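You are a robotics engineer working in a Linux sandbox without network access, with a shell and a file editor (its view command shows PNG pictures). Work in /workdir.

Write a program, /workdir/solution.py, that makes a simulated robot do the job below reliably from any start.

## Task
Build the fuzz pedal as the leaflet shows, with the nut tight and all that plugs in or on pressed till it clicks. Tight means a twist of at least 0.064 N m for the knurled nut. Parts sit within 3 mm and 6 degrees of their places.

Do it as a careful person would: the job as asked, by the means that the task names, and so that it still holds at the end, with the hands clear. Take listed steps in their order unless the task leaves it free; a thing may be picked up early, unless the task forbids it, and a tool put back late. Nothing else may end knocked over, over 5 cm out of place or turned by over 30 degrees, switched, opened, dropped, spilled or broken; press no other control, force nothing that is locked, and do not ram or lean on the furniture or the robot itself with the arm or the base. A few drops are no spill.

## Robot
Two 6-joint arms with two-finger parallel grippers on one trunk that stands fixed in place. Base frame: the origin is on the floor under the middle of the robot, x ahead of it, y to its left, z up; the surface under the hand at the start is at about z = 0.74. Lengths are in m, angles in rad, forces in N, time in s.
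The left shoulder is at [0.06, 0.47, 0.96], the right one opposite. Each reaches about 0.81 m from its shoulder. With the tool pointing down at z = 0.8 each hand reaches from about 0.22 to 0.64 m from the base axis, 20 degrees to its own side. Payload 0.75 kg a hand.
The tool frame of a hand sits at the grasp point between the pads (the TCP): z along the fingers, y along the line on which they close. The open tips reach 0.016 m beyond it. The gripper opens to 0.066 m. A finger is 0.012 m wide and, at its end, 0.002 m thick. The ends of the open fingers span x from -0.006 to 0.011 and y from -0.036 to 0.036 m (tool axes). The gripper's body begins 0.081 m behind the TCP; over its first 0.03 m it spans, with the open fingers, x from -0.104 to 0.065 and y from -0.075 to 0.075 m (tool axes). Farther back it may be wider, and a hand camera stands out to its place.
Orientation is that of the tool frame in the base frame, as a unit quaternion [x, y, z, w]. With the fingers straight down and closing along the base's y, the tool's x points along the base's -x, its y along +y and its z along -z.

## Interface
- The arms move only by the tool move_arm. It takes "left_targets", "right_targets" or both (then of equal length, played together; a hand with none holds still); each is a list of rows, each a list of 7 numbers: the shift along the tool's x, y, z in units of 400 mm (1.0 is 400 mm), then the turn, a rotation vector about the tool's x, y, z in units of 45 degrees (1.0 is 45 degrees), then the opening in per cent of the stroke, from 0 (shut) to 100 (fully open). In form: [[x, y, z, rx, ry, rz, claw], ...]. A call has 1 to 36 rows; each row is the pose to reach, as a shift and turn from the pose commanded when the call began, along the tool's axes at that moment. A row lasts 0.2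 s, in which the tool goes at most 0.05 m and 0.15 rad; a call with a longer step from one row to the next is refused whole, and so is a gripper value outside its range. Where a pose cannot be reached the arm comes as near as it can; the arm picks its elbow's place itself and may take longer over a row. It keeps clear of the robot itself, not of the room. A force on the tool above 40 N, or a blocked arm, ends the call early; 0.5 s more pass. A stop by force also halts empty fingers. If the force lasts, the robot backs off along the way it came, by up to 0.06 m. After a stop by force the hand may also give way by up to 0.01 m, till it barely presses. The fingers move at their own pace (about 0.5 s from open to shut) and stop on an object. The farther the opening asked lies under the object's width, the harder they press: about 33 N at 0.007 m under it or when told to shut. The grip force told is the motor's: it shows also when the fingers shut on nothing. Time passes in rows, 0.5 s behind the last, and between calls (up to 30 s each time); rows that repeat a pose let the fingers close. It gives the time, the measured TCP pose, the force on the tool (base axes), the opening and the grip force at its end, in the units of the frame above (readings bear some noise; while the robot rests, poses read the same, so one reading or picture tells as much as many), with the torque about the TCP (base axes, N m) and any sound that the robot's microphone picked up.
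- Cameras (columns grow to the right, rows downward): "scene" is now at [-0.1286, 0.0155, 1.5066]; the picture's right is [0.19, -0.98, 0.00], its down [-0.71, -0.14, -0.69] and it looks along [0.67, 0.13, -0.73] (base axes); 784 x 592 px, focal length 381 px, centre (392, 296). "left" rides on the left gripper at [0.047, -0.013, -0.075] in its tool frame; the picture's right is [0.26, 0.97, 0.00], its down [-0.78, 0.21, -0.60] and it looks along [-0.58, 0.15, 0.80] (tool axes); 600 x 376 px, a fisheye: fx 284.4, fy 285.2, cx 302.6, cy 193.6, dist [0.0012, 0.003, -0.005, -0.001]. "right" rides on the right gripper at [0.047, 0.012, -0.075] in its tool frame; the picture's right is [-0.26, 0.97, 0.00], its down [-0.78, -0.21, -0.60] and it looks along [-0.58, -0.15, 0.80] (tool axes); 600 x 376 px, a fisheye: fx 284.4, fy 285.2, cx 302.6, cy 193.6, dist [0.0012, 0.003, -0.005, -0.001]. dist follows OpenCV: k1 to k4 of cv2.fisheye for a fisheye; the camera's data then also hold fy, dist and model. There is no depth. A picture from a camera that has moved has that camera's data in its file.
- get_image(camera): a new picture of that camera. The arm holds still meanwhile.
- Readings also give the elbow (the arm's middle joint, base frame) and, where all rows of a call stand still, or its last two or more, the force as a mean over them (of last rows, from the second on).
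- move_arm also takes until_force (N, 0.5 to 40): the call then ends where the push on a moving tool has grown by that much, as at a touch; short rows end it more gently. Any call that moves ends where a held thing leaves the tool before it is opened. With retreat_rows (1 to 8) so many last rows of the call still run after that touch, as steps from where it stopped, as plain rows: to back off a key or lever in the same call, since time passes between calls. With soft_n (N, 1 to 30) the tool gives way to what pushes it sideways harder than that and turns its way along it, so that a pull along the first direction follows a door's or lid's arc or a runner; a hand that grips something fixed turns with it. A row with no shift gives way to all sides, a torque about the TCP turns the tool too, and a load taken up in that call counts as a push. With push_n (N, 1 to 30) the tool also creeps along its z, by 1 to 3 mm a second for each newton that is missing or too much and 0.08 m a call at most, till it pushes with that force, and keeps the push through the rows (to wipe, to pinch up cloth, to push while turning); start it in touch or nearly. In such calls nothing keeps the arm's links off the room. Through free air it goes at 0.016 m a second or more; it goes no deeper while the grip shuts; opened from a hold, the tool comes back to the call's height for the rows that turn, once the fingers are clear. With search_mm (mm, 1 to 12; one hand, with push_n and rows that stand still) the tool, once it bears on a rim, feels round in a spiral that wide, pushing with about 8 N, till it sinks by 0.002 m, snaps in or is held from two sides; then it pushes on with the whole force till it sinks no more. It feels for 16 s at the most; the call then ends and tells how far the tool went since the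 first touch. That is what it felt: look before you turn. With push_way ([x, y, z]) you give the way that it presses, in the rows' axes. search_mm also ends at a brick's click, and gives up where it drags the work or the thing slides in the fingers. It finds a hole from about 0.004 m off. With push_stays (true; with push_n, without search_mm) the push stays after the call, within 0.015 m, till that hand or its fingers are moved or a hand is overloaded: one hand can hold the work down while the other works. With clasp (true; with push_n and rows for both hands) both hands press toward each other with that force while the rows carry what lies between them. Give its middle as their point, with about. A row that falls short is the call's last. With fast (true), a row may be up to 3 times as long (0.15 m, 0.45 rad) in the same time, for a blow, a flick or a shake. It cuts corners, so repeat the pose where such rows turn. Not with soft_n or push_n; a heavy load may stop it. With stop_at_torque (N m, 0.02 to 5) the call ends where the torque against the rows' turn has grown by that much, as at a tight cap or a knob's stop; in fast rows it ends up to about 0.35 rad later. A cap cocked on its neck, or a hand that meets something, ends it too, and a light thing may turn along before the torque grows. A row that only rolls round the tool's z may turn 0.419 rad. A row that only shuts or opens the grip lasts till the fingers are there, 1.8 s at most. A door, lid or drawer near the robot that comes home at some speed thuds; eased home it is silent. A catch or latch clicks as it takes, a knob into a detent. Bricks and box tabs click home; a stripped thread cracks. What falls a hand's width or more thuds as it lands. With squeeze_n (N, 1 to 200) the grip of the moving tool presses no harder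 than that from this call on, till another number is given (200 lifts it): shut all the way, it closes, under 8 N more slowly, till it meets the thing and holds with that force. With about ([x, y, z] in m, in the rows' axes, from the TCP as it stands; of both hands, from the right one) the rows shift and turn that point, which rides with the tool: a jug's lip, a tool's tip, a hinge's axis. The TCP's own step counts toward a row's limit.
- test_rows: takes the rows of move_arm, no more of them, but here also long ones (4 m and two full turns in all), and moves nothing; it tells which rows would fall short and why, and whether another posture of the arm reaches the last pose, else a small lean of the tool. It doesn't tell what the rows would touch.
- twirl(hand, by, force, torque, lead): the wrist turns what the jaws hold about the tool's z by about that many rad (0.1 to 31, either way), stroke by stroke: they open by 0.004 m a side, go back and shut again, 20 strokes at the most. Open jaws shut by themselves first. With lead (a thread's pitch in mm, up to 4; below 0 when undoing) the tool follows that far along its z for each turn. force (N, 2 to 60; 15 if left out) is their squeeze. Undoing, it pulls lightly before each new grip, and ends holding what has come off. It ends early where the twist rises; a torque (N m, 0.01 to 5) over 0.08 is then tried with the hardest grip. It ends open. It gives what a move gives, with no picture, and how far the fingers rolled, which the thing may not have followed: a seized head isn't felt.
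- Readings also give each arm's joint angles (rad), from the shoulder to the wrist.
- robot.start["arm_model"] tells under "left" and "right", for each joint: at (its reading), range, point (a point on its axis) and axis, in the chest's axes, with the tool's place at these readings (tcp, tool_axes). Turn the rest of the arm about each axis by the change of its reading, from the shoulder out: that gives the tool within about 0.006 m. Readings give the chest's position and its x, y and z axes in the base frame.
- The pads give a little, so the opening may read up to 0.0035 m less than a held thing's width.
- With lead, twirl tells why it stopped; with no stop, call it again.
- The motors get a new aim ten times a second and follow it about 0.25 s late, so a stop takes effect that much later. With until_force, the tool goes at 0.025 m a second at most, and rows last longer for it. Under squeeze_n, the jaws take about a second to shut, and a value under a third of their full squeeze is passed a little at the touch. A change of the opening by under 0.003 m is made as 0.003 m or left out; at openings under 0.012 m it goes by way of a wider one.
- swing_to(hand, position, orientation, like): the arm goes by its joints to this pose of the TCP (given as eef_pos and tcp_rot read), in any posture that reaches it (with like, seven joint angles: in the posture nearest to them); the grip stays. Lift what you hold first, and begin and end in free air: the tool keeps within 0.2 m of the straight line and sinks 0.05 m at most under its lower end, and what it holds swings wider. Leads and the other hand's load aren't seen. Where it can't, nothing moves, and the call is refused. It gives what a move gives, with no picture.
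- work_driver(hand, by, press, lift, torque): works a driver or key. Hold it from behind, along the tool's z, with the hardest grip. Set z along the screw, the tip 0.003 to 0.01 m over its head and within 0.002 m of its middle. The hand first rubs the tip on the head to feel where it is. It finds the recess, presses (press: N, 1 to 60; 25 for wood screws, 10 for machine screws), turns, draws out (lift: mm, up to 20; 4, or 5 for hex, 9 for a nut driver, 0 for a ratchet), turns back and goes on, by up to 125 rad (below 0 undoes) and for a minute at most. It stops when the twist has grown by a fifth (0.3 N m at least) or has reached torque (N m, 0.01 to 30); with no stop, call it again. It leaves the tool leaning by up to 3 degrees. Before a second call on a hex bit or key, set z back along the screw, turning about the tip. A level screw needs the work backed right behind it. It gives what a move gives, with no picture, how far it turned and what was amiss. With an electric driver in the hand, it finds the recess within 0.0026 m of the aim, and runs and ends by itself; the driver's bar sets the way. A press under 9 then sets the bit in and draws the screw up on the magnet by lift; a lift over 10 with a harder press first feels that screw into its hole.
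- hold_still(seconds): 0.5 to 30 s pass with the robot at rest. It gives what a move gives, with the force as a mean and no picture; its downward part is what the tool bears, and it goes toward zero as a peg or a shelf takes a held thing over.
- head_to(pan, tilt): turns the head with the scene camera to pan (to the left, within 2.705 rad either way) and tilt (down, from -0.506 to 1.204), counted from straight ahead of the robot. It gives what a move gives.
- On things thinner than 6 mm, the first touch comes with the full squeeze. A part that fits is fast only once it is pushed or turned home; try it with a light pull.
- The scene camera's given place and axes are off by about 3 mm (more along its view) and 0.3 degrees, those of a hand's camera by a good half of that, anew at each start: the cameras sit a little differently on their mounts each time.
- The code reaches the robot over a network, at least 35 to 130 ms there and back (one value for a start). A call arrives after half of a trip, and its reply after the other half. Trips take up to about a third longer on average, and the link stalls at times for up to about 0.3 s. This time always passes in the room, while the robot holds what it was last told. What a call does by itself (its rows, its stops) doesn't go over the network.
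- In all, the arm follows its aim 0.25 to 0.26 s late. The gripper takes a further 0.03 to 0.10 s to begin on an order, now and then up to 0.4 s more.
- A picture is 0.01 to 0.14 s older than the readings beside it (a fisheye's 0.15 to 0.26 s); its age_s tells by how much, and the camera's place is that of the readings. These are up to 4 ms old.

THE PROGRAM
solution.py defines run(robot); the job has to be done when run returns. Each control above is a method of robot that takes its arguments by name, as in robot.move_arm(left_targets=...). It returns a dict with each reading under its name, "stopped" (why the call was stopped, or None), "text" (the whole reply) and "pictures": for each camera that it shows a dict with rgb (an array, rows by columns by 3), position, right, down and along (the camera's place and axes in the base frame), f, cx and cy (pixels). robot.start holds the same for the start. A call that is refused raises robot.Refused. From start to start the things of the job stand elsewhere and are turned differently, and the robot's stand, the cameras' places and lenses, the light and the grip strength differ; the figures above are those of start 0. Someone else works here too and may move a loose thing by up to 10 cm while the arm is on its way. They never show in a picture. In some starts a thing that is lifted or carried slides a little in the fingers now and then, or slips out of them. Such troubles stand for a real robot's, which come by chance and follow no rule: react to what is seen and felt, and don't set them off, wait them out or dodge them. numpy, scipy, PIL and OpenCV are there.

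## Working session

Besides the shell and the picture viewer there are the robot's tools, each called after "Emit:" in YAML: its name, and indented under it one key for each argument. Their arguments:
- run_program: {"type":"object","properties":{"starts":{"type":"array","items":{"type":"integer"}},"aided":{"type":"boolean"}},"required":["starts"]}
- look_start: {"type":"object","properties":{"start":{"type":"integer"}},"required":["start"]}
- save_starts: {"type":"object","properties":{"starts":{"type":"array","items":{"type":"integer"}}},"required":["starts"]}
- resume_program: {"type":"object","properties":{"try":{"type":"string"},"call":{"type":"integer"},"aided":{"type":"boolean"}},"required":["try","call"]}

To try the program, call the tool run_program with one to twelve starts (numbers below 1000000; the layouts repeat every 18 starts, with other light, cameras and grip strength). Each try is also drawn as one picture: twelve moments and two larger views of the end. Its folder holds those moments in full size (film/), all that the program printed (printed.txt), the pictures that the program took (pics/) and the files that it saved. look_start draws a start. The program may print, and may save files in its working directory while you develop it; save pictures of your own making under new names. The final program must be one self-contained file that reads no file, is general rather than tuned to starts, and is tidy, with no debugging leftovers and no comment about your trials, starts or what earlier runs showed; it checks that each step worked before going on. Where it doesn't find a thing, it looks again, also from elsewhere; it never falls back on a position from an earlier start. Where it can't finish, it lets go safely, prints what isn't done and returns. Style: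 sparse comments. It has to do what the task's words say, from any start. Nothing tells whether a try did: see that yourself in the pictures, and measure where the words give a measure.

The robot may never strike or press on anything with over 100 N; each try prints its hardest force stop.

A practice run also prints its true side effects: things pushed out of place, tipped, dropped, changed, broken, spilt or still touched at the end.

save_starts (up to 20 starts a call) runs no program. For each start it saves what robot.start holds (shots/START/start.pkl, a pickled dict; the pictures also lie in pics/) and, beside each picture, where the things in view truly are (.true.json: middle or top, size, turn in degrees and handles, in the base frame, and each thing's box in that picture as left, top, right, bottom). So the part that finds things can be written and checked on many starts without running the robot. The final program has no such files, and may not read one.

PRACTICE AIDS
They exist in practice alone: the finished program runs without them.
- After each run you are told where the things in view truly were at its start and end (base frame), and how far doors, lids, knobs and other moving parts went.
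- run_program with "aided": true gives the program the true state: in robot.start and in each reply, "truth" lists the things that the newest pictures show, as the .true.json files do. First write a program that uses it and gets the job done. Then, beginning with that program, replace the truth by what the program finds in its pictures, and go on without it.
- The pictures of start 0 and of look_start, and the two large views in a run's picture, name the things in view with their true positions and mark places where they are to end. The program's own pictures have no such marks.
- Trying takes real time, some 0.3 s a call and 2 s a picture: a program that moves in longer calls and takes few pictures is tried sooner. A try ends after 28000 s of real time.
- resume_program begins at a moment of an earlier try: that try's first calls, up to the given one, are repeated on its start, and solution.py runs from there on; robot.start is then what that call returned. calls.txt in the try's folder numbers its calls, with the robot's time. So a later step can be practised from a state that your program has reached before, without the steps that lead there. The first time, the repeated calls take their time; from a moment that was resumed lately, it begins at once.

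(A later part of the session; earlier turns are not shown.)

```bash
cd /workdir; cat src/d_vision.py src/e_fit.py src/f_arm.py
```

```text
# ---------------------------------------------------------------- pictures and model fitting

def tint(rgb):
    """Two log colour ratios and the log brightness."""
    c = np.log(np.maximum(rgb, 0) + 8.0)
    return np.stack([c[..., 0] - c[..., 1], (c[..., 0] + c[..., 1]) / 2 - c[..., 2], c.mean(-1)], -1)


TINTS = tint(np.array(list(PALETTE.values()), float))
BARE, FINGER_COLOUR, BLACK, WHITE = (COLOURS.index(c) for c in ("table", "finger", "black", "white"))


def agreement(look, colour):
    """How well (-1 to 1) pixels of View.look go with a colour of the palette."""
    a, b, level = look[..., 0], look[..., 1], look[..., 2]
    name, (ta, tb, _) = COLOURS[colour], TINTS[colour]
    vivid = ramp(np.hypot(a, b), *((0.5, 0.8) if name == "orange" else (0.13, 0.33)))
    if name == "gap":
        return np.full_like(a, 0.4)
    if hypot(ta, tb) > 0.4:
        return 2 * vivid * np.exp(-(wrap(np.arctan2(b, a) - atan2(tb, ta)) / (17 * DEG)) ** 2) - 1
    if name == "hole":
        return 2 * ramp(-level, 0, 0.6) - 1
    if name == "black":
        return 2 * ramp(-level, 0.1, 0.55) * (1 - vivid) - 1
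    if name in ("white", "cream"):
        return 1.5 * ramp(level, -0.05, 0.25) * (1 - ramp(np.hypot(a, b), 0.3, 0.5)) - 0.5
    if name == "steel":
        return (1.6 * ramp(look[..., 3], 0.03, 0.12) - 0.6) * (1 - vivid) - 0.3 * vivid
    return 0.4 - 1.4 * vivid


class View(Placed):
    """A picture with its camera's pose T; riders are bodies given in the camera's frame."""

    def __init__(self, picture, balance=(1.0, 1.0, 1.0)):
        axes = np.array([picture[k] for k in ("right", "down", "along")], float).T
        self.T = pose(picture["position"], Rotation.from_matrix(axes).as_matrix())
        self.focal = np.array([picture["f"], picture.get("fy", picture["f"])])
        self.middle = np.array([picture["cx"], picture["cy"]]) - 0.5
        self.dist = picture.get("dist")
        self.picture, self.raw, self.balance = picture, picture["rgb"], np.float32(balance)
        self.size = np.array(self.raw.shape[1::-1])
        self.riders, self.others = [], []

    def bend(self, theta):
        k = self.dist
        return 1 + theta ** 2 * (k[0] + theta ** 2 * (k[1] + theta ** 2 * (k[2] + theta ** 2 * k[3])))

    def project(self, points):
        x = (np.asarray(points) - self.T[:3, 3]) @ self.T[:3, :3]
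        if self.dist is None:
            return self.middle + self.focal * x[..., :2] / np.maximum(x[..., 2:], 1e-3)
        r = np.hypot(x[..., 0], x[..., 1])[..., None] + 1e-12
        theta = np.minimum(np.arctan2(r, x[..., 2:]), 1.6)
        return self.middle + self.focal * x[..., :2] / r * theta * self.bend(theta)

    def rays(self, uv):
        x = (np.asarray(uv, float) - self.middle) / self.focal
        if self.dist is None:
            return unit(np.concatenate([x, np.ones_like(x[..., :1])], -1)) @ self.T[:3, :3].T
        r = theta = np.hypot(x[..., 0], x[..., 1])[..., None] + 1e-12
        for _ in range(3):
            theta = r / self.bend(theta)
        return np.concatenate([x / r * np.sin(theta), np.cos(theta)], -1) @ self.T[:3, :3].T

    def on_level(self, uv, z):
        rays = self.rays(uv)
        return self.T[:3, 3] + rays * (z - self.T[2, 3]) / np.minimum(rays[..., 2:], -1e-3)

    def inside(self, uv, margin=3):
        ok = ((uv > margin) & (uv < self.size - 1 - margin)).all(-1)
        return ok if self.dist is None else ok & (np.linalg.norm(uv - self.middle, axis=-1) < 0.97 * self.focal[0] - margin)

    def sample(self, uv):
        uv = np.float32(uv)
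        x0, y0 = np.clip(uv.reshape(-1, 2).min(0) - 3, 0, self.size - 4).astype(int)
        x1, y1 = np.maximum(uv.reshape(-1, 2).max(0) + 4, [x0 + 4, y0 + 4]).astype(int)
        return cv2.remap(np.float32(self.raw[y0:y1, x0:x1]), uv[..., 0] - np.float32(x0), uv[..., 1] - np.float32(y0),
                         cv2.INTER_CUBIC, borderMode=cv2.BORDER_REPLICATE) * self.balance

    def blockers(self):
        return [b.at(self.T @ b.T) for b in self.riders] + self.others

    @cached_property
    def clear(self):
        """The pixels that show neither the lens's rim nor the fingers."""
        uv = np.stack(np.meshgrid(np.arange(1.5, self.size[0], 4), np.arange(1.5, self.size[1], 4)), -1)
        free = cast(self.riders, np.zeros(3), self.rays(uv.reshape(-1, 2)) @ self.T[:3, :3])[1] < 0
        free = cv2.erode(np.uint8(free.reshape(uv.shape[:2]) & self.inside(uv, 0)), np.ones((3, 3), np.uint8))
        return cv2.resize(free, tuple(self.size), interpolation=cv2.INTER_NEAREST) > 0

    @cached_property
    def look(self):
        """Per pixel: two colour ratios, brightness against the table nearby, and roughness."""
        look = tint(cv2.GaussianBlur(np.float32(self.raw), (0, 0), 0.6) * self.balance)
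        level = look[::4, ::4, 2]
        grey = np.float32(self.clear[::4, ::4] & (np.hypot(look[::4, ::4, 0], look[::4, ::4, 1]) < 0.2))
        weight, spread = grey, 0.022 * self.focal[0] / max(self.T[2, 3] - TABLE, 0.12) / 4
        for _ in range(3):
            table = (cv2.GaussianBlur(level * weight, (0, 0), spread) + 5e-3) / (cv2.GaussianBlur(weight, (0, 0), spread) + 1e-3)
            weight = grey / (1 + ((level - table) / 0.15) ** 4)
        level = look[..., 2].copy()
        look[..., 2] -= cv2.resize(table, tuple(self.size))
        return np.dstack([look, cv2.GaussianBlur(np.abs(level - cv2.GaussianBlur(level, (0, 0), 2)), (0, 0), 0.8)])

    def colours_at(self, bodies, uv):
        """Depth, body index, prism index and colour index that the models predict at these pixels."""
        bodies = list(bodies) + self.blockers()
        depth, which, prism = cast(bodies, self.T[:3, 3], self.rays(uv))
        colour = np.full(len(uv), BARE)
        for i in np.unique(which[which >= 0]):
            colour[which == i] = bodies[i].model.colours[prism[which == i]]
        return depth, which, prism, colour


class Outline:
    """Points on the edges of a body that a view can see, with the colours expected on either side."""

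    def __init__(self, view, body, scene, spacing=2.5):
        self.view, self.body, model = view, body, body.model
        eye = apply(inv(body.T), view.T[:3, 3])
        facing = np.einsum("efj,ej->ef", model.normals, eye - model.points[model.edges[:, 0]]) > 0
        sharp = (model.normals[:, 0] * model.normals[:, 1]).sum(1) < 0.7
        crease = facing.all(1) & sharp & model.creases[model.owner]
        edge = np.nonzero((facing[:, 0] != facing[:, 1]) | crease)[0]
        ends = view.project(apply(body.T, model.points))[model.edges[edge]]
        length = np.minimum(np.linalg.norm(ends[:, 1] - ends[:, 0], axis=1), 500) + 1e-9
        total = np.cumsum(length)
        along = np.arange(spacing / 2, total[-1], spacing)
        k = np.searchsorted(total, along)
        edge, share = edge[k], 1 - (total[k] - along) / length[k]
        a, b = model.points[model.edges[edge]].transpose(1, 0, 2)
        points = a + (b - a) * share[:, None]
        world = apply(body.T, points)
        uv = view.project(world)
        outward = model.normals[edge].sum(1)
        grazing = unit(np.where(crease[edge, None], outward, np.cross(b - a, points - eye)))
        grazing *= np.sign((grazing * outward).sum(1))[:, None]
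        rounded = points + (model.rounding[model.owner] * sharp)[edge, None] * (grazing - outward)
        normal = unit(view.project(apply(body.T, points + (b - a) * 0.01)) - uv)[:, ::-1] * [1, -1]
        inward = view.project(apply(body.T, points + (model.centres[model.owner[edge]] - points) * 0.01)) - uv
        normal *= -np.sign((normal * inward).sum(1))[:, None]
        keep = np.nonzero(view.inside(uv))[0]
        edge, share, points, world, uv, normal = (v[keep] for v in (edge, share, rounded, world, uv, normal))
        n = len(uv)
        scene = [body] + [s for s in scene if s.name != body.name]
        depth, which, prism, colour = view.colours_at(scene, np.vstack([uv - 0.4 * normal, uv + 0.9 * normal]))
        range_ = np.linalg.norm(world - view.T[:3, 3], axis=1)
        crease = crease[edge]
        keep = (which[:n] == 0) & (prism[:n] == model.owner[edge]) & (colour[n:] != FINGER_COLOUR)
        keep &= (crease | (colour[:n] != colour[n:])) & ((depth[n:] > range_ * 0.985) | (which[n:] == 0))
        keep &= model.trust[model.owner[edge]] > 0
        self.edge, self.share, self.points, self.normal = (v[keep] for v in (edge, share, points, normal))
        self.uv = view.project(apply(body.T, self.points))
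        self.inner, self.outer = colour[:n][keep], colour[n:][keep]
        self.trust = model.trust[model.owner[self.edge]] * np.where(crease[keep], 0.5, 1.0)

    def responses(self, reach, shift=0.0):
        """Offsets along the normals, the gradient there, and how well it fits the expected change of colour."""
        t = np.arange(-reach - 1.5, reach + 1.6, 0.5)
        line = (self.uv + shift)[:, None] + t[:, None] * self.normal[:, None]
        side = self.normal[:, None, ::-1] * [0.8, -0.8]
        rgb = self.view.sample(np.vstack([line - side, line, line + side])).reshape(3, *line.shape[:2], 3).mean(0)
        gradient = np.linalg.norm(rgb[:, 4:-2] - rgb[:, 2:-4], axis=-1)
        level = rgb.mean(-1)
        strength = gradient / (20 + (level[:, 6:] + level[:, :-6]) / 2)
        look = tint(rgb) * [1, 1, 0.3]
        change = look[:, :-6] - look[:, 6:]
        expected = (TINTS[self.inner] - TINTS[self.outer]) * [1, 1, 0.3]
        agree = np.einsum("ntc,nc->nt", change, unit(expected)) / (np.linalg.norm(change, axis=-1) + 0.03)
        coloured = np.linalg.norm(expected[:, :2], axis=1) > 0.3
        dark = (self.inner == BLACK) != (self.outer == BLACK)
        floor = np.where(coloured, 0.0, np.where(dark, 0.3, 0.8))[:, None]
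        return t[3:-3], gradient, np.clip(1.4 * agree, floor, 1) * strength ** 2 / (strength ** 2 + 0.1 ** 2)

    def match(self, reach):
        """For each point the offset of the picture's edge, and the match's quality."""
        t, gradient, score = self.responses(reach + 0.5)
        peak = (gradient[:, 1:-1] >= gradient[:, :-2]) & (gradient[:, 1:-1] > gradient[:, 2:])
        merit = peak * score[:, 1:-1] * np.exp(-(t[1:-1] / reach) ** 2) * gradient[:, 1:-1] ** 0.5
        i, k = np.arange(len(merit)), merit.argmax(1) + 1
        a, b, c = gradient[i, k - 1], gradient[i, k], gradient[i, k + 1]
        self.miss = t[k] + np.clip(0.25 * (a - c) / np.minimum(a - 2 * b + c, -1e-6), -0.25, 0.25)
        self.quality = score[i, k] * (merit.max(1) > 0)

    def support(self):
        """The share of the outline that the picture confirms."""
        return (self.trust * self.quality * np.exp(-(self.miss / 0.9) ** 2)).sum() / (self.trust.sum() + 1e-9)

    def slopes(self):
        """World points, and how far each edge point moves along its normal per metre in the world."""
        world = apply(self.body.T, self.points)
        uv = self.view.project(world)
        moved = self.view.project(world[:, None] + np.eye(3) * 1e-5) - uv[:, None]
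        return world, np.einsum("nkc,nc->nk", moved, self.normal) / 1e-5, ((uv - self.uv) * self.normal).sum(1)


class Fit:
    """Moves bodies and cameras until the models' edges lie on the pictures' edges."""

    def __init__(self, scene=()):
        self.scene, self.nodes, self.priors, self.pairs, self.outlines = list(scene), [], [], [], []

    def free(self, node, shift, turn, parent=None, mean=None, axes=np.eye(3)):
        """Lets node move about mean (its pose in parent), with spreads in mm and degrees along axes."""
        if node not in self.nodes:
            self.nodes.append(node)
        if mean is None:
            mean = node.T if parent is None else inv(parent.T) @ node.T
        spread = np.r_[np.ones(3) * shift * MM, np.ones(3) * turn * DEG]
        self.priors.append((node, parent, mean, np.kron(np.eye(2), axes.T) / spread[:, None]))
        return self

    def see(self, views, bodies):
        self.pairs += itertools.product(views, bodies)
        return self

    def trace(self, reach):
        bodies = list({b.name: b for b in self.scene + [b for _, b in self.pairs]}.values())
        self.outlines = [Outline(view, body, bodies) for view, body in self.pairs]
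        self.outlines = [o for o in self.outlines if len(o.uv) >= 6]
        for outline in self.outlines:
            outline.match(reach)

    def columns(self, node):
        return slice(6 * self.nodes.index(node), 6 * self.nodes.index(node) + 6)

    def edge_rows(self, outline, scale):
        world, slope, moved = outline.slopes()
        nodes = [node for node in (outline.body, outline.view) if node in self.nodes]
        J = np.hstack([np.c_[slope, np.cross(world - node.T[:3, 3], slope)] * (1 if node is outline.body else -1)
                       for node in nodes])
        miss = outline.miss - moved
        weight = outline.trust * outline.quality / (1 + (miss / scale) ** 2) ** 2
        weight /= 0.45 ** 2 * (1 + weight.sum() / 200)
        return np.r_[tuple(self.columns(node) for node in nodes)], J, miss, weight

    def prior_rows(self, node, parent, mean, root):
        base = np.eye(4) if parent is None else parent.T
        turn = base[:3, :3].T
        J = np.zeros((6, 6 * len(self.nodes)))
        J[:, self.columns(node)] = np.kron(np.eye(2), turn)
        if parent in self.nodes:
            block = -np.kron(np.eye(2), turn)
            block[:3, 3:] = turn @ np.cross(np.eye(3), node.T[:3, 3] - base[:3, 3])
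            J[:, self.columns(parent)] = block
        return root @ J, -root @ offset(inv(base) @ node.T, mean)

    def normal_equations(self, scale):
        H, g = np.zeros((6 * len(self.nodes),) * 2), np.zeros(6 * len(self.nodes))
        for prior in self.priors:
            J, miss = self.prior_rows(*prior)
            H, g = H + J.T @ J, g + J.T @ miss
        for outline in self.outlines:
            k, J, miss, weight = self.edge_rows(outline, scale)
            # Blur swells or shrinks a whole outline alike; that must not pass for a change of distance.
            swell, total = J.T @ weight, weight.sum() + 1 / 0.15 ** 2
            H[np.ix_(k, k)] += (J.T * weight) @ J - np.outer(swell, swell) / total
            g[k] += J.T @ (weight * miss) - swell * (weight @ miss) / total
        return H, g

    def step(self, scale):
        self.information, g = self.normal_equations(scale)
        step = np.linalg.solve(self.information, g)
        for node in self.nodes:
            node.shift(step[self.columns(node)])

    def solve(self, reaches=(4, 2.5, 1.5, 1.5)):
        for reach in reaches:
            self.trace(reach)
            for scale in (1.0, 0.7, 0.55):
                self.step(scale * reach)
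        self.trace(1.5)
        return self

    def support(self, body=None, view=None):
        chosen = [o for o in self.outlines if body in (None, o.body) and view in (None, o.view)]
        return sum(o.support() * o.trust.sum() for o in chosen) / (sum(o.trust.sum() for o in chosen) + 4)


def best_shift(outlines, reach):
    """The shift in the picture, in pixels, that lays these outlines of one view best on its edges."""
    steps = np.arange(-reach, reach + 0.1)
    shifts = np.stack(np.meshgrid(steps, steps), -1).reshape(-1, 2)
    total, count = np.zeros(len(shifts)), 1e-9
    for outline in outlines:
        t, _, score = outline.responses(1.5 * reach)
        k = np.rint((outline.normal @ shifts.T - t[0]) * 2).astype(int)
        total += outline.trust @ np.take_along_axis(score, k, 1)
        count += outline.trust.sum()
    total = total / count - 0.1 * (shifts ** 2).sum(1) / reach ** 2
    return shifts[total.argmax()]



# ---------------------------------------------------------------- arms

UPPER_ARM, UPPER_ARM_BEND, FOREARM, HAND_LENGTH = hypot(0.05955, 0.3), atan2(0.05955, 0.3), 0.3, 0.1997
WRIST_TO_TOOL = np.array([[0, 0, 1.0], [0, 1, 0], [-1, 0, 0]])
JOINT_LOW = np.array([-3.0, -1.7, 0.42, -2.2, 0.2, -2.95])
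JOINT_HIGH = np.array([3.0, 1.17, 2.9, 2.2, 2.1, 2.95])
DOWN = np.diag([-1.0, 1, -1])
STROKE = 0.066
STIFFNESS = np.array([43, 265, 227, 26, 90, 10])


class Trouble(Exception):
    """Something did not go as planned."""


class Slid(Trouble):
    """The load no longer sits as it was gripped."""


class Stuck(Exception):
    """The job cannot go on."""


class Linkage:
    """An arm's kinematics, and what is known of the errors in its readings."""

    def __init__(self, hand, mount):
        self.hand, self.side = hand, 1 if hand == "right" else -1
        self.shoulder = np.array([0.06, -0.47 * self.side, 0.96])
        self.mount, self.offsets, self.balance = mount, np.zeros(6), np.ones(3)

    def shift(self, step):
        self.offsets = self.offsets + step

    def forward(self, q):
        R = rot_z(self.side * q[0]) @ rot_y(q[1])
        p = self.shoulder + R @ [0.05955, 0, 0.3]
        R = R @ rot_y(q[2] - pi / 2)
        p = p + R[:, 0] * FOREARM
        R = R @ rot_x(self.side * q[3]) @ rot_y(q[4]) @ rot_x(self.side * q[5])
        return pose(p + R[:, 0] * HAND_LENGTH, R @ WRIST_TO_TOOL)

    def joints(self, T):
        """The joint angles for a tool pose, or for each of a list of them."""
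        T = np.asarray(T)
        x, y, z = (T[..., :3, 3] - T[..., :3, 2] * HAND_LENGTH - self.shoulder).T
        span = np.clip(np.sqrt(x * x + y * y + z * z), 0.05, UPPER_ARM + FOREARM - 1e-6)
        lift = np.arctan2(np.hypot(x, y), z) - np.arccos((UPPER_ARM ** 2 + span ** 2 - FOREARM ** 2) / (2 * UPPER_ARM * span))
        bend = np.arccos((span ** 2 - UPPER_ARM ** 2 - FOREARM ** 2) / (2 * UPPER_ARM * FOREARM))
        turn = np.arctan2(y, x)
        forearm = Rotation.from_euler("ZY", np.array([turn, lift + bend - pi / 2]).T)
        W = (forearm.inv().as_matrix() @ T[..., :3, :3] @ WRIST_TO_TOOL.T).T
        return np.array([self.side * turn, lift - UPPER_ARM_BEND, bend + UPPER_ARM_BEND,
                         self.side * np.arctan2(W[0, 1], -W[0, 2]), np.arctan2(np.hypot(W[0, 1], W[0, 2]), W[0, 0]),
                         self.side * np.arctan2(W[1, 0], W[2, 0])]).T

    def leeway(self, T):
        """How far the joints are from their limits at a pose; below zero it is out of reach."""
        q = self.joints(T) - self.offsets
        return np.minimum(q - JOINT_LOW, JOINT_HIGH - q).min(-1)

    def jacobian(self, q, rider=np.eye(4)):
        T = self.forward(q) @ rider
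        return np.array([offset(self.forward(q + d * 1e-6) @ rider, T) * 1e6 for d in np.eye(6)]).T

    def route(self, start, end):
        """Tool poses on the way between two, by the joints; what the hand holds is kept level if they allow it."""
        poses = [self.forward(q) for q in np.linspace(self.joints(start), self.joints(end), 40)]
        ups = [P[:3, :3] @ up for P, up in zip(poses, np.linspace(start[2, :3], end[2, :3], 40))]
        level = [pose(P[:3, 3], uprighting(up) @ P[:3, :3]) for P, up in zip(poses, ups)]
        smooth = np.abs(np.diff(self.joints(level), axis=0)).max() < 0.2
        return level if smooth and self.leeway(level).min() >= min(self.leeway([start, end]).min() - 0.01, 0) else poses

    def camera(self, read):
        return self.forward(read + self.offsets) @ self.mount

    def view(self, picture, read, gap):
        view = View(picture, self.balance)
        view.arm, view.read, view.gap = self, read, gap
        self.refresh(view)
        return view

    def refresh(self, view):
        view.T, view.balance = self.camera(view.read), np.float32(self.balance)
        view.riders = [finger.at(inv(self.mount) @ finger.T) for finger in fingers(view.gap)]


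def hull_points():
    def rings(low, high, shares, across):
        u, v = np.meshgrid(np.linspace(0, 1, across[0]), np.linspace(0, 1, across[1]))
        mix = np.stack([(1 - u) * (1 - v), u * (1 - v), u * v, (1 - u) * v], -1).reshape(-1, 4)
        return np.vstack([mix @ (low + (high - low) * share) for share in shares])

    blade = rings(*np.split(FINGERS[1].prisms[0].points, 2), np.linspace(0, 1, 14) ** 1.5, (5, 2))
    carrier = rings(*np.split(box(3, 17, -50, -81, 52, 22, "finger").points, 2), (0, 1), (5, 2))
    face = grid(np.linspace(-104, 65, 12), np.linspace(-75, 75, 11), [-81]) * MM
    face = face[np.abs(face[:, 1]) < np.interp(face[:, 0], [-0.104, -0.042, 0.037, 0.065], [0.036, 0.076, 0.076, 0.046])]
    rim = face[ConvexHull(face[:, :2]).vertices]
    wrist = [rot_z(a * DEG) @ [0.055, 0, z] for a in range(0, 360, 45) for z in (-0.14, -0.17, -0.2)]
    return np.vstack([blade, carrier]), face, np.vstack([rim, rim - [0, 0, 0.03], wrist, [[-0.11, 0, -0.13]]])


FINGER_HULL, PALM_HULL, WRIST_HULL = hull_points()


def hull(gap):
    """Points on the outside of a hand, in its tool frame."""
    return np.vstack([(FINGER_HULL + [0, gap / 2, 0]) * [1, s, 1] for s in (-1, 1)] + [PALM_HULL, WRIST_HULL])


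class Arm(Linkage):
    """Drives one arm, leaning against each joint's friction and learning how far it droops."""

    def __init__(self, robot, hand, readings, sounds):
        self.robot, self.hand, self.readings, self.sounds = robot, hand, readings, sounds
        super().__init__(hand, inv(self.reported) @ View(readings["pictures"][hand]).T)
        self.aim, self.aim_known = self.read, False
        self.droop, self.lean = np.zeros(6), np.zeros(6)
        self.opening, self.load = STROKE, None

    def reading(self, name):
        return np.array(self.readings[f"{self.hand}_{name}"], float)

    @property
    def reported(self):
        return pose(self.reading("eef_pos"), Rotation.from_quat(self.reading("tcp_rot")).as_matrix())

    @property
    def read(self):
        return self.joints(self.reported)

    @property
    def tool(self):
        return self.forward(self.read + self.offsets)

    @property
    def gap(self):
        return float(self.reading("finger_gap"))

    def call(self, name, **arguments):
        try:
            reply = getattr(self.robot, name)(**arguments)
        except self.robot.Refused as refusal:
            raise Trouble(f"{name} was refused ({refusal})") from refusal
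        self.readings.update(reply)
        self.sounds += re.findall(r"\w+", " ".join(re.findall(r"heard:(.*)", reply["text"])))
        return reply

    def send(self, aims, **options):
        """Plays joint aims as rows."""
        rows, aims = [], np.clip(aims, JOINT_LOW - 0.1, JOINT_HIGH + 0.045)
        for before, after in zip([self.aim, *aims], aims):
            poses = [self.forward(q) for q in np.linspace(before, after, 5)]
            step = 4 * np.linalg.norm([offset(a, b).reshape(2, 3) for a, b in zip(poses[1:], poses)], axis=2).max(0)
            count = int(max(step / [0.046, 0.14])) + 1
            rows += list(np.linspace(before, after, count + 1)[1:])
        for part in np.array_split(np.array(rows), (len(rows) + 35) // 36):
            start = inv(self.forward(self.aim))
            steps = [offset(start @ self.forward(aim), np.eye(4)) / np.repeat([0.4, pi / 4], 3) for aim in part]
            targets = [[*step.tolist(), 100 * self.opening / STROKE] for step in steps]
            reply = self.call("move_arm", **{f"{self.hand}_targets": targets}, **options)
            self.aim = part[-1]
            if reply["stopped"] or "out of reach" in reply["text"]:
                self.aim, self.aim_known = self.read, False
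                raise Trouble(reply["stopped"] or "a pose was out of reach")

    def aim_for(self, q, step):
        self.lean = np.clip(self.lean + step / 0.001, -1, 1)
        return q - self.offsets + self.droop + self.lean * np.array([5.3, 8.5 + 8.5 * abs(q[1]), 7.5, 3, 2, 4.5]) * 1e-3

    def paced(self, path, stride):
        """Rows along a path of joint angles that start and end gently."""
        poses = [self.forward(q) for q in path]
        steps = np.array([offset(a, b) for a, b in zip(poses[1:], poses)])
        costs = np.maximum(np.linalg.norm(steps[:, :3], axis=1) / stride, np.linalg.norm(steps[:, 3:], axis=1) / 0.12)
        costs = np.r_[0, np.cumsum(costs + 1e-9)]
        count = int(costs[-1] + 1.7)
        marks = np.minimum((np.arange(count) + 0.5) / max(count - 1, 0.5), 1) * costs[-1]
        return list(np.array([np.interp(marks, costs, joint) for joint in np.transpose(path)]).T)

    def straight(self, start, end):
        return self.joints([nudge(start, offset(end, start) * share) for share in np.linspace(0, 1, 9)])

    def follow(self, rows, learn=0.8):
        aims = [self.aim_for(q, q - before) for before, q in zip([self.read + self.offsets] + rows, rows)]
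        self.send(aims + aims[-1:])
        miss = (rows[-1] - self.offsets - self.read) * (np.abs(self.lean) > 0.9)
        self.droop = np.clip(self.droop + learn * miss * [1, 1, 1, 0.75, 0.6, 0.75], -0.05, 0.05)

    def line(self, T, stride=0.025, learn=0.8):
        self.follow(self.paced(self.straight(self.tool, T), stride), learn)

    def descend(self, T, heights):
        """Comes down over T in small steps, each of which trims the last one's miss; gives the miss sideways."""
        for height in heights:
            self.line(raised(T, height), 0.004, 0.4)
        return np.linalg.norm(self.miss(T)[:2])

    def anchor(self):
        """Makes the robot's command equal to the aim again."""
        T = self.forward(self.aim)
        with suppress(Trouble):
            self.call("swing_to", hand=self.hand, position=T[:3, 3].tolist(),
                      orientation=Rotation.from_matrix(T[:3, :3]).as_quat().tolist(), like=self.reading("joint angles").tolist())
            self.aim_known = True

    def feel(self):
        """Feels round in a small spiral for the hole that the load has missed."""
        self.call("move_arm", **{f"{self.hand}_targets": [[0] * 7] * 3}, push_n=6, search_mm=2.5,
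                  push_way=(-self.tool[2, :3]).tolist())
        self.aim, self.aim_known, self.lean = self.read + self.droop, False, np.zeros(6)
        self.anchor()

    def miss(self, T):
        """From the fingertips to where they would be at T."""
        return apply(T, FINGERTIP) - apply(self.tool, FINGERTIP)

    def press(self, force):
        """Aims the joints so that the fingertips push straight down from where they are."""
        q = self.read + self.offsets
        give = -force * self.jacobian(q, pose(FINGERTIP))[2] / STIFFNESS
        self.lean = np.zeros(6)
        aim = self.aim_for(q, give * [0, 1, 1, 0, 0, 0]) + give
        self.send([*np.linspace(self.aim, aim, 5)[1:], aim])

    def relax(self):
        """Stops pushing, where the hand is."""
        self.lean = np.zeros(6)
        self.send([self.read + self.droop] * 2)

    def grip(self, opening):
        self.opening = min(opening, STROKE)
        self.send([self.aim] * 2)

    def roll(self, angle, pivot):
        """Turns clockwise about a point of the tool, by the wrist alone; gives the twist that this takes."""
        start, aims = self.read + self.offsets, []
        centre = apply(self.forward(start), pivot)
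        for share in np.linspace(0, 1, int(abs(angle) / 0.13) + 2)[1:]:
            q = start + np.eye(6)[5] * self.side * angle * share
            q[3:5] += np.linalg.solve(self.jacobian(q, pose(pivot))[:2, 3:5], (centre - apply(self.forward(q), pivot))[:2])
            aims.append(self.aim + q - start)
        self.send(aims + aims[-1:])
        return -self.reading("moment") @ self.tool[:3, 2]

    def look(self):
        return self.view(self.call("get_image", camera=self.hand)["pictures"][self.hand], self.read, self.gap)
```

```bash
cd /workdir; cat src/g_find.py src/h_plan.py
```

```text
# ---------------------------------------------------------------- finding the parts

WORK_AREA = np.array([[0.14, -0.58], [0.78, 0.5]])
FAR = 0.42


def blobs(view, key):
    """Patches of a colour: pixel, place over the table, area in mm2, and whether all of it shows."""
    mask = np.uint8((agreement(view.look, COLOURS.index(key)) > 0) & view.clear)
    mask = cv2.morphologyEx(mask, cv2.MORPH_CLOSE, np.ones((3, 3), np.uint8))
    _, labels, stats, centres = cv2.connectedComponentsWithStats(mask)
    cut = set(np.unique(labels[cv2.dilate(np.uint8(~view.clear), np.ones((3, 3), np.uint8)) > 0]))
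    places = view.on_level(centres, TABLE + 8 * MM)
    ranges = np.linalg.norm(places - view.T[:3, 3], axis=1)
    areas = stats[:, cv2.CC_STAT_AREA] * (ranges / MM / view.focal[0]) ** 2
    wanted = (stats[:, cv2.CC_STAT_AREA] >= 10) & (ranges < FAR) & (places[:, :2] > WORK_AREA[0]).all(1) & (places[:, :2] < WORK_AREA[1]).all(1)
    return [(centres[i], places[i], areas[i], i not in cut) for i in np.nonzero(wanted)[0] if i]


def clusters(points, radius):
    """Index lists of the points that lie together, the fullest first."""
    points, groups = np.array(points).reshape(-1, 3), []
    near = np.linalg.norm(points[:, None] - points, axis=2) < radius
    while near.any():
        groups.append(np.nonzero(near[near.sum(1).argmax()])[0])
        near[groups[-1]] = near[:, groups[-1]] = False
    return groups


def resting(model, R, place):
    """The pose of a model that lies on the table, turned by R, with its main piece over place."""
    return pose([*(place[:2] - (R @ model.centres[0])[:2]), TABLE - (model.points @ R[2]).min()], R)


class Patch:
    """What a view shows on a level grid round a place, to be compared with a model laid there."""

    def __init__(self, view, model, key, place, reach, scene):
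        self.eye, self.key, self.shifts = view.T[:3, 3], COLOURS.index(key), 0
        self.cell = min(model.radius / 14, 2.5 * MM)
        self.margin = int(reach / self.cell)
        half = int(1.15 * (model.radius + min(model.radius, 0.015)) / self.cell) + self.margin
        steps = np.arange(-half, half + 1) * self.cell
        points = place + np.stack(np.meshgrid(steps, steps, [0]), -1)[:, :, 0]
        uv = np.float32(view.project(points))
        rays = unit(points - self.eye)
        others = [body for body in scene + view.others if np.linalg.norm(body.centre - place) < body.model.radius + 2 * half * self.cell]
        self.seen = np.float32((cv2.remap(np.uint8(view.clear), uv, None, cv2.INTER_NEAREST) > 0) &
                               (cast(others, self.eye, rays.reshape(-1, 3))[1] < 0).reshape(uv.shape[:2]))
        inner = slice(self.margin, len(steps) - self.margin)
        self.rays, look = rays[inner, inner], cv2.remap(view.look, uv, None, cv2.INTER_LINEAR)
        slack = np.ones((3, 3) if model.radius > 0.04 else (1, 1), np.uint8)
        self.agree = {c: cv2.dilate(np.float32(agreement(look, c)), slack) * self.seen for c in {*model.colours, self.key, BARE}}

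    def compare(self, body):
        """For each shift of the body: its likeness, and the share of it in sight."""
        depth, prism = body.model.cast(apply(inv(body.T), self.eye), self.rays.reshape(-1, 3) @ body.T[:3, :3])
        colour = np.where(prism < 0, -1, body.model.colours[prism]).reshape(self.rays.shape[:2])
        # Only the top of a white thing is brighter than the table.
        height = np.where(colour == WHITE, depth.reshape(colour.shape) * self.rays[..., 2], -1)
        colour[(colour == WHITE) & (height < height.max() - 0.7 * MM)] = BARE
        shape = np.uint8(colour >= 0)
        ring = np.float32(cv2.dilate(shape, np.ones((7, 7), np.uint8)) - cv2.dilate(shape, np.ones((3, 3), np.uint8)))
        layers = {c: np.float32(colour == c) for c in np.unique(colour[colour >= 0])}
        weights = {c: (layer.sum() + 10) ** -0.5 for c, layer in layers.items()}
        total = sum(weights[c] * layers[c].sum() for c in layers)
        likeness = sum(cv2.matchTemplate(self.agree[c], layers[c] * weights[c], cv2.TM_CCORR) for c in layers) / total
        likeness -= cv2.matchTemplate(np.maximum(self.agree[self.key], 0), ring, cv2.TM_CCORR) / ring.sum()
        return likeness, cv2.matchTemplate(self.seen, np.float32(shape), cv2.TM_CCORR) / shape.sum()


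def best_views(views, place, scene, count, favoured):
    def merit(view):
        uv = view.project(place + np.array([[0, 0, 0], [1, 0, 0], [-1, 0, 0], [0, 1, 0], [0, -1, 0]]) * 0.012)
        uv = uv[view.inside(uv)]
        shown = (view.colours_at(scene, uv)[1] < 0).sum() if len(uv) else 0
        distance = np.linalg.norm(place - view.T[:3, 3])
        return shown ** 2 / distance * (distance < FAR) * (1 if view in favoured else 0.4)

    merits = np.array([merit(view) for view in views])
    return [views[i] for i in np.argsort(-merits)[:count] if merits[i] > 0.3 * merits.max()]


def likeness(views, body, key, scene):
    """How well the colours of the pictures go with a body."""
    place = apply(body.T, body.model.centres[0])
    sums = np.sum([Patch(view, body.model, key, place, 0, scene).compare(body) for view in views], 0).ravel()
    return sums[0] / (sums[1] + 0.1)


def fit_lying(views, body, scene, reaches, rise=0.3, tilt=0.5):
    """Fits a body whose height and tilt are known within so many mm and degrees; gives how well the pictures bear it out."""
    fit = Fit(scene).free(body, [8, 8, rise], [tilt, tilt, 15]).see(views, [body])
    for view in views[1:]:
        fit.free(view, *((0.5, 0.15) if view.arm is views[0].arm else (1.5, 0.3)))
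    before = [view.T for view in views]
    fit.solve(reaches)
    for view, T in zip(views, before):
        view.T = T
    return fit.support()


def orient(views, body, scene, marks=MARKS):
    """Turns a body that stands till its mark, if it has one, lies where the views show it; gives by what margin."""
    mark, scores = marks.get(body.name.split()[-1]), []
    if not mark or max((body.T @ P)[2, 2] for P in mark.poses) < 0.9:
        return 0.0
    for P in mark.poses:
        values, world = [[-1e-9]], apply(body.T @ P, mark.points)
        for view in views:
            uv = view.project(world)
            depth, which = view.colours_at([body.at(body.T @ P)] + scene, uv)[:2]
            slack = np.where(which == 0, mark.depth, 1.5 * MM)
            shown = view.inside(uv) & (depth > np.linalg.norm(world - view.T[:3, 3], axis=1) - slack)
            if shown.any():
                values.append(mark.measure(cv2.remap(view.look, np.float32(uv[None, shown]), None, cv2.INTER_LINEAR)[0]))
        scores.append(np.concatenate(values).mean())
    if len(scores) < 5: print("      orient", body.name, np.array(scores))  #D
    body.T = body.T @ mark.poses[np.argmax(scores)]
    return max(scores) - np.median(scores)


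def pointer_angle(view, knob):
    """By how much the pale line on a knob's top is turned from where its pose has it."""
    along, across = np.arange(2, 6.3, 0.25), np.arange(-2, 2.1, 0.2)

    def paleness(angle):
        points = grid(across, along, [16]) @ rot_z(angle).T * MM
        look = cv2.remap(view.look, np.float32(view.project(apply(knob.T, points))[None]), None, cv2.INTER_LINEAR)[0]
        vivid = np.hypot(look[:, 0], look[:, 1]).reshape(len(along), -1)
        return ramp(-vivid / np.percentile(vivid, 75), -0.8, -0.3) + 1e-9

    angle = max(np.arange(-pi, pi, 6 * DEG), key=lambda angle: paleness(angle)[:, np.abs(across) < 0.7].sum())
    weights = paleness(angle)
    return angle - np.clip(np.polyfit(along, weights @ across / weights.sum(1), 1)[0], -0.2, 0.2)


def recognise(views, judges, name, part, place, reach, scene):
    """The best pose of a part within reach of a place, as (score, body); its colours are scored in the judges' views."""
    model, guesses = part.model, []
    for R in part.rests:
        middle = apply(resting(model, R, place), model.centres[0])
        patches = [Patch(view, model, part.key, middle, reach, scene) for view in views]
        cell, margin, odd = patches[0].cell, patches[0].margin, 0.08 * (R is not part.rests[0])
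        turns = part.turns if abs(R[2, 2]) > 0.9 else 1
        count = int(2.6 * model.radius / cell / turns) if turns else 1
        for yaw in np.arange(count) * 2 * pi / (count * (turns or 1)):
            body = Body(name, model, resting(model, rot_z(yaw) @ R, place))
            alike, shown = np.sum([patch.compare(body) for patch in patches], 0)
            score = alike / (shown + 0.3 * len(views))
            row, column = np.unravel_index(score.argmax(), score.shape)
            body.shift(np.array([column - margin, row - margin, 0, 0, 0, 0]) * cell)
            guesses.append((score.max() - odd, odd, body))
    guesses.sort(key=lambda guess: -guess[0])
    pixels = np.clip(1.5 * cell * views[0].focal[0] / np.linalg.norm(place - views[0].T[:3, 3]), 3, 8)
    results = []
    for score, odd, body in guesses:
        if score < max(guesses[0][0] - 0.12, 0) or len(results) == 4:
            break
        if all(np.abs(body.points - other.points).max() > 0.45 * model.radius for _, other in results):
            support = fit_lying(views, body, scene, (pixels, 0.6 * pixels, 1.8))
            results.append(((support + likeness(judges, body, part.key, scene)) / 2 - odd, body))
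    return max(results, key=SCORE, default=(0.0, None))


def find_parts(views, parts, scene):
    """Looks for these parts (name: Part) wherever the views show their colours; gives name: (score, body)."""
    found, scene = {}, list(scene)
    for key in ("orange", "board", "brass", "teal", "purple", "green", "red", "blue", "yellow", "gold", "white", "black"):
        names = [name for name, part in parts.items() if part.key == key]
        if not names:
            continue
        area, large = parts[names[0]].area, parts[names[0]].model.radius > 0.04
        seeds = [(view, place) for view in views for uv, place, size, _ in blobs(view, key)
                 if min(0.2 * area, 300) < size < 2.5 * area and view.colours_at(scene, uv[None])[1][0] < 0]
        results, sure = [], []
        for group in clusters([place for _, place in seeds], 0.06 if large else 0.012)[:4 + 2 * len(names)]:
            place, showing = np.mean([seeds[i][1] for i in group], 0), [seeds[i][0] for i in group]
            chosen = best_views(views, place, scene, 2 if large else 3, showing)
            judges = best_views(views, place, scene, 7, views) if large else chosen
            here = [recognise(chosen, judges, name, parts[name], place, 0.06 if large else 0.01, scene) for name in names if chosen]
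            results += [result for result in here if result[1]]
            sure += [body.name for score, body in here if score > 0.6 and score == max(s for s, _ in here)]
            if all(sure.count(name) > (name.startswith("transistor") and len(names) > 1) for name in names):
                break
        for score, body in sorted(results, key=lambda result: -result[0]):
            taken = any(other.distance(body.centre[None])[0] < 4 * MM for other in scene)
            if score > 0.28 and body.name not in found and not taken:
                found[body.name] = score, body
                scene.append(body)
    return found


class Surplus:
    """For each colour, by how much it goes better with the pixels of a view than the known bodies do."""

    def __init__(self, view, scene):
        look, clear = view.look[::2, ::2], view.clear[::2, ::2]
        depth, _, _, expected = view.colours_at(scene, grid(np.arange(0, view.size[0], 2), np.arange(0, view.size[1], 2)))
        agree = np.array([agreement(look, colour) for colour in range(len(COLOURS))])
        about = [cv2.dilate(np.uint8(expected == colour).reshape(clear.shape), np.ones((3, 3))) for colour in range(len(COLOURS))]
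        self.view, self.depth, self.clear = view, np.where(clear, depth.reshape(clear.shape), 0), clear
        self.agree, self.gain = agree, (agree - np.where(about, agree, -1).max(0)) * clear

    def at(self, points):
        """The rows and columns of points, and their ranges (infinite where hidden)."""
        column, row = np.moveaxis(np.clip(self.view.project(points) / 2 + 0.5, 0, self.view.size / 2 - 1).astype(int), -1, 0)
        ranges = np.linalg.norm(points - self.view.T[:3, 3], axis=-1)
        return row, column, np.where((ranges < self.depth[row, column] + 2 * MM) & (points[..., 2] > TABLE - 2 * MM), ranges, np.inf)

    def tally(self, model, centres, turns):
        """For each pose of a model: the gain over the part of the picture that it covers, and the mean agreement there."""
        ways, points, colours = model.aspects
        k = (np.einsum("pij,pi->pj", turns, self.view.T[:3, 3] - centres) @ ways.T).argmax(1)
        row, column, ranges = self.at((points[k] - model.centre) @ turns.transpose(0, 2, 1) + centres[:, None])
        size, where = (colours[k] >= 0) / ranges ** 2, (colours[k], row, column)
        return (self.gain[where] * size).sum(1), (self.agree[where] * size).sum(1) / (size.sum(1) + 100)


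def find_stray(views, name, part, place, scene, hints):
    """The best pose of a part near a place, at any height and tilt, as (score, body); hints are tried as well."""
    model, key, rng = part.model, COLOURS.index(part.key), np.random.default_rng(0)
    clues, steps = [Surplus(view, scene) for view in views], np.arange(-0.07, 0.071, 0.004)
    space = grid(place[0] + steps, place[1] + steps, TABLE + np.arange(0.004, 0.066, 0.004))
    votes = 0
    for clue in clues:
        row, column, _ = clue.at(space)
        votes += np.sqrt(cv2.GaussianBlur(np.float32(ramp(clue.gain[key], 0.3, 1)), (0, 0), 250 * model.radius))[row, column]
    odds = (votes + 1e-3) ** 8
    centres = space[rng.choice(len(space), 2500, p=odds / odds.sum())]
    turns = Rotation.random(len(centres), rng).as_matrix()
    turns[:1200] = [rot_z(rng.uniform(0, 2 * pi)) @ part.rests[k % len(part.rests)] for k in range(1200)]

    def merit(centres, turns):
        return sum(clue.tally(model, centres, turns)[0] for clue in clues)

    merits = merit(centres, turns)
    for count, spread in zip((500, 250, 120, 60, 60, 40, 40, 40, 40, 40), np.geomspace(0.25, 0.04, 10)):
        best = np.argsort(-merits)[:count]
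        centres, turns, merits = centres[best], turns[best], merits[best]
        for _ in range(max(2, 400 // count)):
            tried = (centres + rng.normal(0, 0.6 * spread * model.radius, (count, 3)),
                     Rotation.from_rotvec(rng.normal(0, spread, (count, 3))).as_matrix() @ turns)
            gains = merit(*tried)
            better = gains > merits
            centres[better], turns[better], merits[better] = tried[0][better], tried[1][better], gains[better]
    results, guesses = [], []
    for i in np.argsort(-merits):
        body = Body(name, model, pose(centres[i] - turns[i] @ model.centre, turns[i]))
        if len(guesses) < 6 and merits[i] > max(0.7 * merits.max(), 0) and not any(same_pose(body, other) for other in guesses):
            guesses.append(body)
    for body in guesses + [Body(name, model, hint.T) for hint in hints if hint and np.linalg.norm(hint.centre - place) < 0.08]:
        support = fit_lying(views, body, scene, (6, 4, 2.5, 1.5), 4, 10)
        body.perched = any(other.gap_to(body.points).min() < 2 * MM for other in scene)
        if not body.perched:
            axis = np.abs(body.T[2, :3]).argmax()
            flat = uprighting(body.T[:3, axis] * body.T[2, axis]) @ body.T[:3, :3]
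            body.T = resting(model, flat, apply(body.T, model.centres[0]))
            support = fit_lying(views, body, scene, (4, 2.5, 1.5))
        alike = np.mean([clue.tally(model, body.centre[None], body.T[None, :3, :3])[1] for clue in clues])
        results.append((support - 0.07 - np.clip(support - alike, 0, 0.1 if model.radius > 0.04 else 1) / 2, body))
        print("      stray", round(support, 2), round(alike, 2), body.centre * 1e3, body.T[2, :3])  #D
    return max(results, key=SCORE, default=(0.0, None))


def rolled(body, degrees):
    """The pose of a body after a turn about the x axis through the middle of its main piece."""
    return body.T @ pose(body.model.centres[0], rot_x(degrees * DEG)) @ pose(-body.model.centres[0])


def same_pose(a, b):
    return a.distance(b.points).max() < min(0.15 * a.model.radius, 3 * MM) and angle_between(a.T[:3, 2], b.T[:3, 2]) < 0.3


def find_lost(views, name, part, place, scene, hints, on_stand):
    """The best pose of a part as (score, body): on the table wherever the last views show it, or anyhow near a place."""
    ways = [(part, scene)]
    if on_stand:
        ways.append((ON_STAND[name], [other for other in scene if other.name != f"{name} stand"]))
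    score, body = max((find_parts(views[-6:], {name: kind}, others).get(name, (0, None)) for kind, others in ways), key=SCORE)
    near = best_views(views, place, [], 3, views)
    if score < 0.62 and len(near) > 1:
        rival, stray = find_stray(near, name, part, place, scene, [body, *hints])
        if rival > score:
            score, body = rival, body if body and same_pose(body, stray) else stray
    if body:
        body.T = max((rolled(body, turn) for turn in ALIKE.get(name.split()[-1], [0])), key=lambda T: T[2, 2])
        orient(near, body, scene, UNDERSIDES)
    return score, body


class Spot(Outline):
    """A point seen at a pixel, in the guise of an outline."""

    def __init__(self, view, body, uv):
        self.view, self.body, self.points, self.uv, self.normal = view, body, np.zeros((2, 3)), np.array([uv, uv]), np.eye(2)
        self.miss, self.trust, self.quality = np.zeros(2), np.full(2, 0.3), np.ones(2)


class Calibration(Fit):
    """A fit in which each view is tied to its arm, whose joints read wrong by unknown offsets."""

    def __init__(self, views, scene=()):
        super().__init__(scene)
        self.views, self.arms = views, list(dict.fromkeys(view.arm for view in views))
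        self.nodes = views + self.arms

    def normal_equations(self, scale):
        H, g = super().normal_equations(scale)
        root = 1 / np.repeat([0.6 * MM, 0.003], 3)
        for view in self.views:
            k = np.r_[self.columns(view), self.columns(view.arm)]
            J = np.c_[np.eye(6), -view.arm.jacobian(view.read + view.arm.offsets, view.arm.mount)] * root[:, None]
            H[np.ix_(k, k)] += J.T @ J
            g[k] -= J.T @ (root * offset(view.T, view.arm.camera(view.read)))
        for arm in self.arms:
            k = self.columns(arm)
            H[k, k] += np.eye(6) / 0.03 ** 2
            g[k] -= arm.offsets / 0.03 ** 2
        return H, g


def calibrate_roughly(views):
    """Finds the joint offsets that make the views agree on where the coloured patches are."""
    keys = {"red": 340, "yellow": 340, "blue": 340, "purple": 380, "green": 380, "gold": 150, "teal": 900}
    seen = {key: [(view, uv) for view in views for uv, _, area, whole in blobs(view, key) if whole and 0.5 < area / size < 1.6]
            for key, size in keys.items()}
    for radius, scale in ((0.045, 12), (0.025, 6), (0.012, 3), (0.008, 2)):
        fit = Calibration(views)
        for sightings in seen.values():
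            places = [view.on_level(uv, TABLE + 8 * MM) for view, uv in sightings]
            for group in clusters(places, radius):
                if len(group) > 1:
                    mark = Body("mark", None, pose(np.mean([places[i] for i in group], 0)))
                    fit.free(mark, [50, 50, 1.5], 1)
                    fit.outlines += [Spot(sightings[i][0], mark, sightings[i][1]) for i in group]
        for factor in (2, 1.4, 1, 1):
            fit.step(factor * scale)


def calibrate_finely(views, bodies):
    fit = Calibration(views, bodies)
    for body in bodies:
        fit.free(body, [50, 50, 0.3], [0.3, 0.3, 10])
        fit.see([view for view in views if np.linalg.norm(body.centre - view.T[:3, 3]) < 0.34], [body])
    return fit.solve((3, 2, 1.5))


def find_kit(views):
    """Finds the parts, calibrates the arms on the plainest, then looks anew for the rest."""
    calibrate_roughly(views)
    kit = KIT | ON_STAND
    plain = {name: part for name, part in kit.items() if part.key not in ("white", "black", "gold")}
    found = {name: result for name, result in find_parts(views, plain, []).items() if result[0] > 0.5}
    calibrate_finely(views, [body for _, body in found.values()])
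    rest = {name: part for name, part in kit.items() if name not in found}
    found |= find_parts(views, rest, [body for _, body in found.values()])
    calibrate_finely(views, [body for score, body in found.values() if score > 0.4])
    return found


def balance_colours(views):
    """Sets each camera's gains so that the table comes out mid grey."""
    table = np.stack(np.meshgrid(np.linspace(0.3, 0.6, 15), np.linspace(-0.2, 0.2, 15), [TABLE]), -1).reshape(-1, 3)
    pixels = []
    for view in views:
        uv = view.project(table)
        u, v = uv[view.inside(uv)].astype(int).T
        pixels.append(view.raw[v, u][view.clear[v, u]] + 1.0)
    pixels = np.vstack(pixels)
    level = pixels.mean(1, keepdims=True)
    return PALETTE["table"][0] / (np.median(level) * np.median(pixels / level, 0))


def fit_mount(views):
    """The camera's pose on the hand, from where it sees the fingers in all these views."""
    eye, pair = copy.copy(views[0]), fingers(views[0].gap)
    eye.T, eye.riders = eye.arm.mount, []
    eye.raw = np.sort([view.raw for view in views], axis=0)[len(views) // 2:-2].mean(0)
    fit = Fit().free(eye, 2.5, 0.2)
    steps = np.arange(-8, 8.1, 0.8) * MM
    shifts = np.stack(np.meshgrid(steps, steps, steps), -1).reshape(-1, 3)
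    contrast = 0
    for finger in pair:
        outline = Outline(eye, finger, pair, spacing=6)
        uv = eye.project(apply(finger.T, outline.points) - shifts[:, None])
        contrast += (eye.sample(uv + 3 * outline.normal) - eye.sample(uv - 3 * outline.normal)).mean((1, 2))
    eye.shift(np.r_[shifts[contrast.argmax()], 0, 0, 0])
    for reach in (4, 3, 2, 1.5):
        fit.outlines = [Outline(eye, finger, pair, spacing=1.5) for finger in pair]
        for outline in fit.outlines:
            outline.inner[:] = BLACK
            outline.trust *= np.where(outline.points[:, 2] > -0.015, 1, 0.1)
            outline.match(reach)
        for scale in (1.0, 0.7):
            fit.step(scale * reach)
    return eye.T


# ---------------------------------------------------------------- planning

def floor(points):
    """The height of the table, or of the robot's own deck."""
    return np.where(points[..., 0] < 0.19, 0.85, TABLE)


class Bench:
    """What stands on the table, and the room that it leaves."""

    def __init__(self):
        self.bodies, self.missing, self.reserved = {}, {}, []
        self.fence, self.far, self.daring = ConvexHull(CORE), 0.6, 0.0

    def adopt(self, body, views):
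        """Notes a part that these views show, and its stand if it lies on one."""
        name, scene = body.name, [other for other in self.others() if not other.name.startswith(body.name)]
        orient(best_views(views, body.centre, scene, 5, views), body, scene)
        if name in STANDS and len(body.model.prisms) > len(KIT[name].model.prisms):
            self.bodies[f"{name} stand"], body.model = Body(f"{name} stand", STANDS[name], body.T), KIT[name].model
        self.bodies[name] = body
        self.missing.pop(name, None)

    def lose(self, body):
        """A body is to be looked for; till it is found, it is still avoided where it was."""
        self.missing[body.name] = body.centre

    @contextmanager
    def supposing(self, bodies):
        real, self.bodies = self.bodies, bodies
        try:
            yield
        finally:
            self.bodies = real

    def mark_out(self):
        """The parts show how far the free table top reaches."""
        points = np.vstack([body.points[:, :2] for body in self.bodies.values()] + [self.fence.points])
        self.fence, self.far = ConvexHull(points), max(self.far, points[:, 0].max() + 8 * MM)

    def outside(self, points):
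        return (points[..., :2] @ self.fence.equations[:, :2].T + self.fence.equations[:, 2]).max(-1)

    def ground(self, points):
        """The height to stay above: table, strange things at the sides, leaflets at the back."""
        sides = np.clip(2 * (self.outside(points) - 0.03 - self.daring), 0, 0.09) * (np.abs(points[..., 1]) > 0.2)
        return floor(points) + np.maximum(sides, 2.8 * (points[..., 0] - self.far - self.daring))

    def others(self, name=None):
        return [body for body in self.bodies.values() if body.name != name]

    def room(self, points, name, limit):
        """Each point's distance from all bodies but one, if under limit."""
        room = np.full(len(points), limit)
        for body in self.others(name):
            local = apply(inv(body.T), points)
            near = np.nonzero(((local > body.model.low - limit) & (local < body.model.high + limit)).all(1))[0]
            if len(near):
                room[near] = np.minimum(room[near], body.model.distance(local[near]))
        return room

    def free_space(self, points, name):
        """How far places on the table are from the nearest body but one, or from its known extent."""
        return np.min([0.01 - self.outside(points)] + [body.gap_to(points) for body in self.others(name) + self.reserved], 0)

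    def gap_round(self, body):
        return self.free_space(apply(body.T, body.model.lattice), body.name).min()

    def clearance(self, T, gap, name, ground=True):
        """The room round a hand, in units of the least that will do."""
        local = hull(gap)
        points = apply(T, local)
        room = self.room(points, name, 0.012)
        if ground:
            room = np.minimum(room, points[:, 2] - self.ground(points))
        return (room / (0.4 * MM + 0.035 * (FINGERTIP[2] - local[:, 2]))).min()

    def lift_needed(self, points, name, cruise=0.0):
        needed = (np.maximum(self.ground(points), TABLE + cruise) - points[:, 2]).max()
        for body in self.others(name):
            near = body.gap_to(points) < 0.018
            if near.any():
                needed = max(needed, body.points[:, 2].max() - points[near, 2].min())
        return max(needed + 0.015, 0.0)

    def travel(self, arm, T):
        """Up, across over everything on the way, and straight down to T; a load is carried low."""
        points, name = hull(max(arm.opening, arm.gap))[::3], arm.load and arm.load.name
        cruise = 0.05 if self.missing or not arm.load else 0.0
        if arm.load:
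            points = np.vstack([points, arm.load.points, apply(arm.load.T, arm.load.model.lattice)])

        def lifted(T):
            return raised(T, self.lift_needed(apply(T, points), name, cruise))

        start, end = lifted(arm.tool), lifted(T)
        if not arm.aim_known:
            arm.line(start, learn=0)
            arm.anchor()
        poses = arm.route(start, end)
        lifts = ndimage.maximum_filter1d([self.lift_needed(apply(P, points), name, cruise) for P in poses], 5)
        poses = [raised(P, lift) for P, lift in zip(poses, ndimage.uniform_filter1d(lifts, 3))]
        legs = [arm.straight(arm.tool, poses[0]), arm.joints(poses), arm.straight(poses[-1], T)]
        legs = [np.clip(leg, JOINT_LOW + arm.offsets - 0.08, JOINT_HIGH + arm.offsets + 0.04) for leg in legs]
        arm.follow([q for leg, stride in zip(legs, (0.025, 0.035, 0.025)) for q in arm.paced(leg, stride)])


CORE = np.array([[0.3, -0.2], [0.3, 0.2], [0.58, 0.2], [0.58, -0.2]])
```

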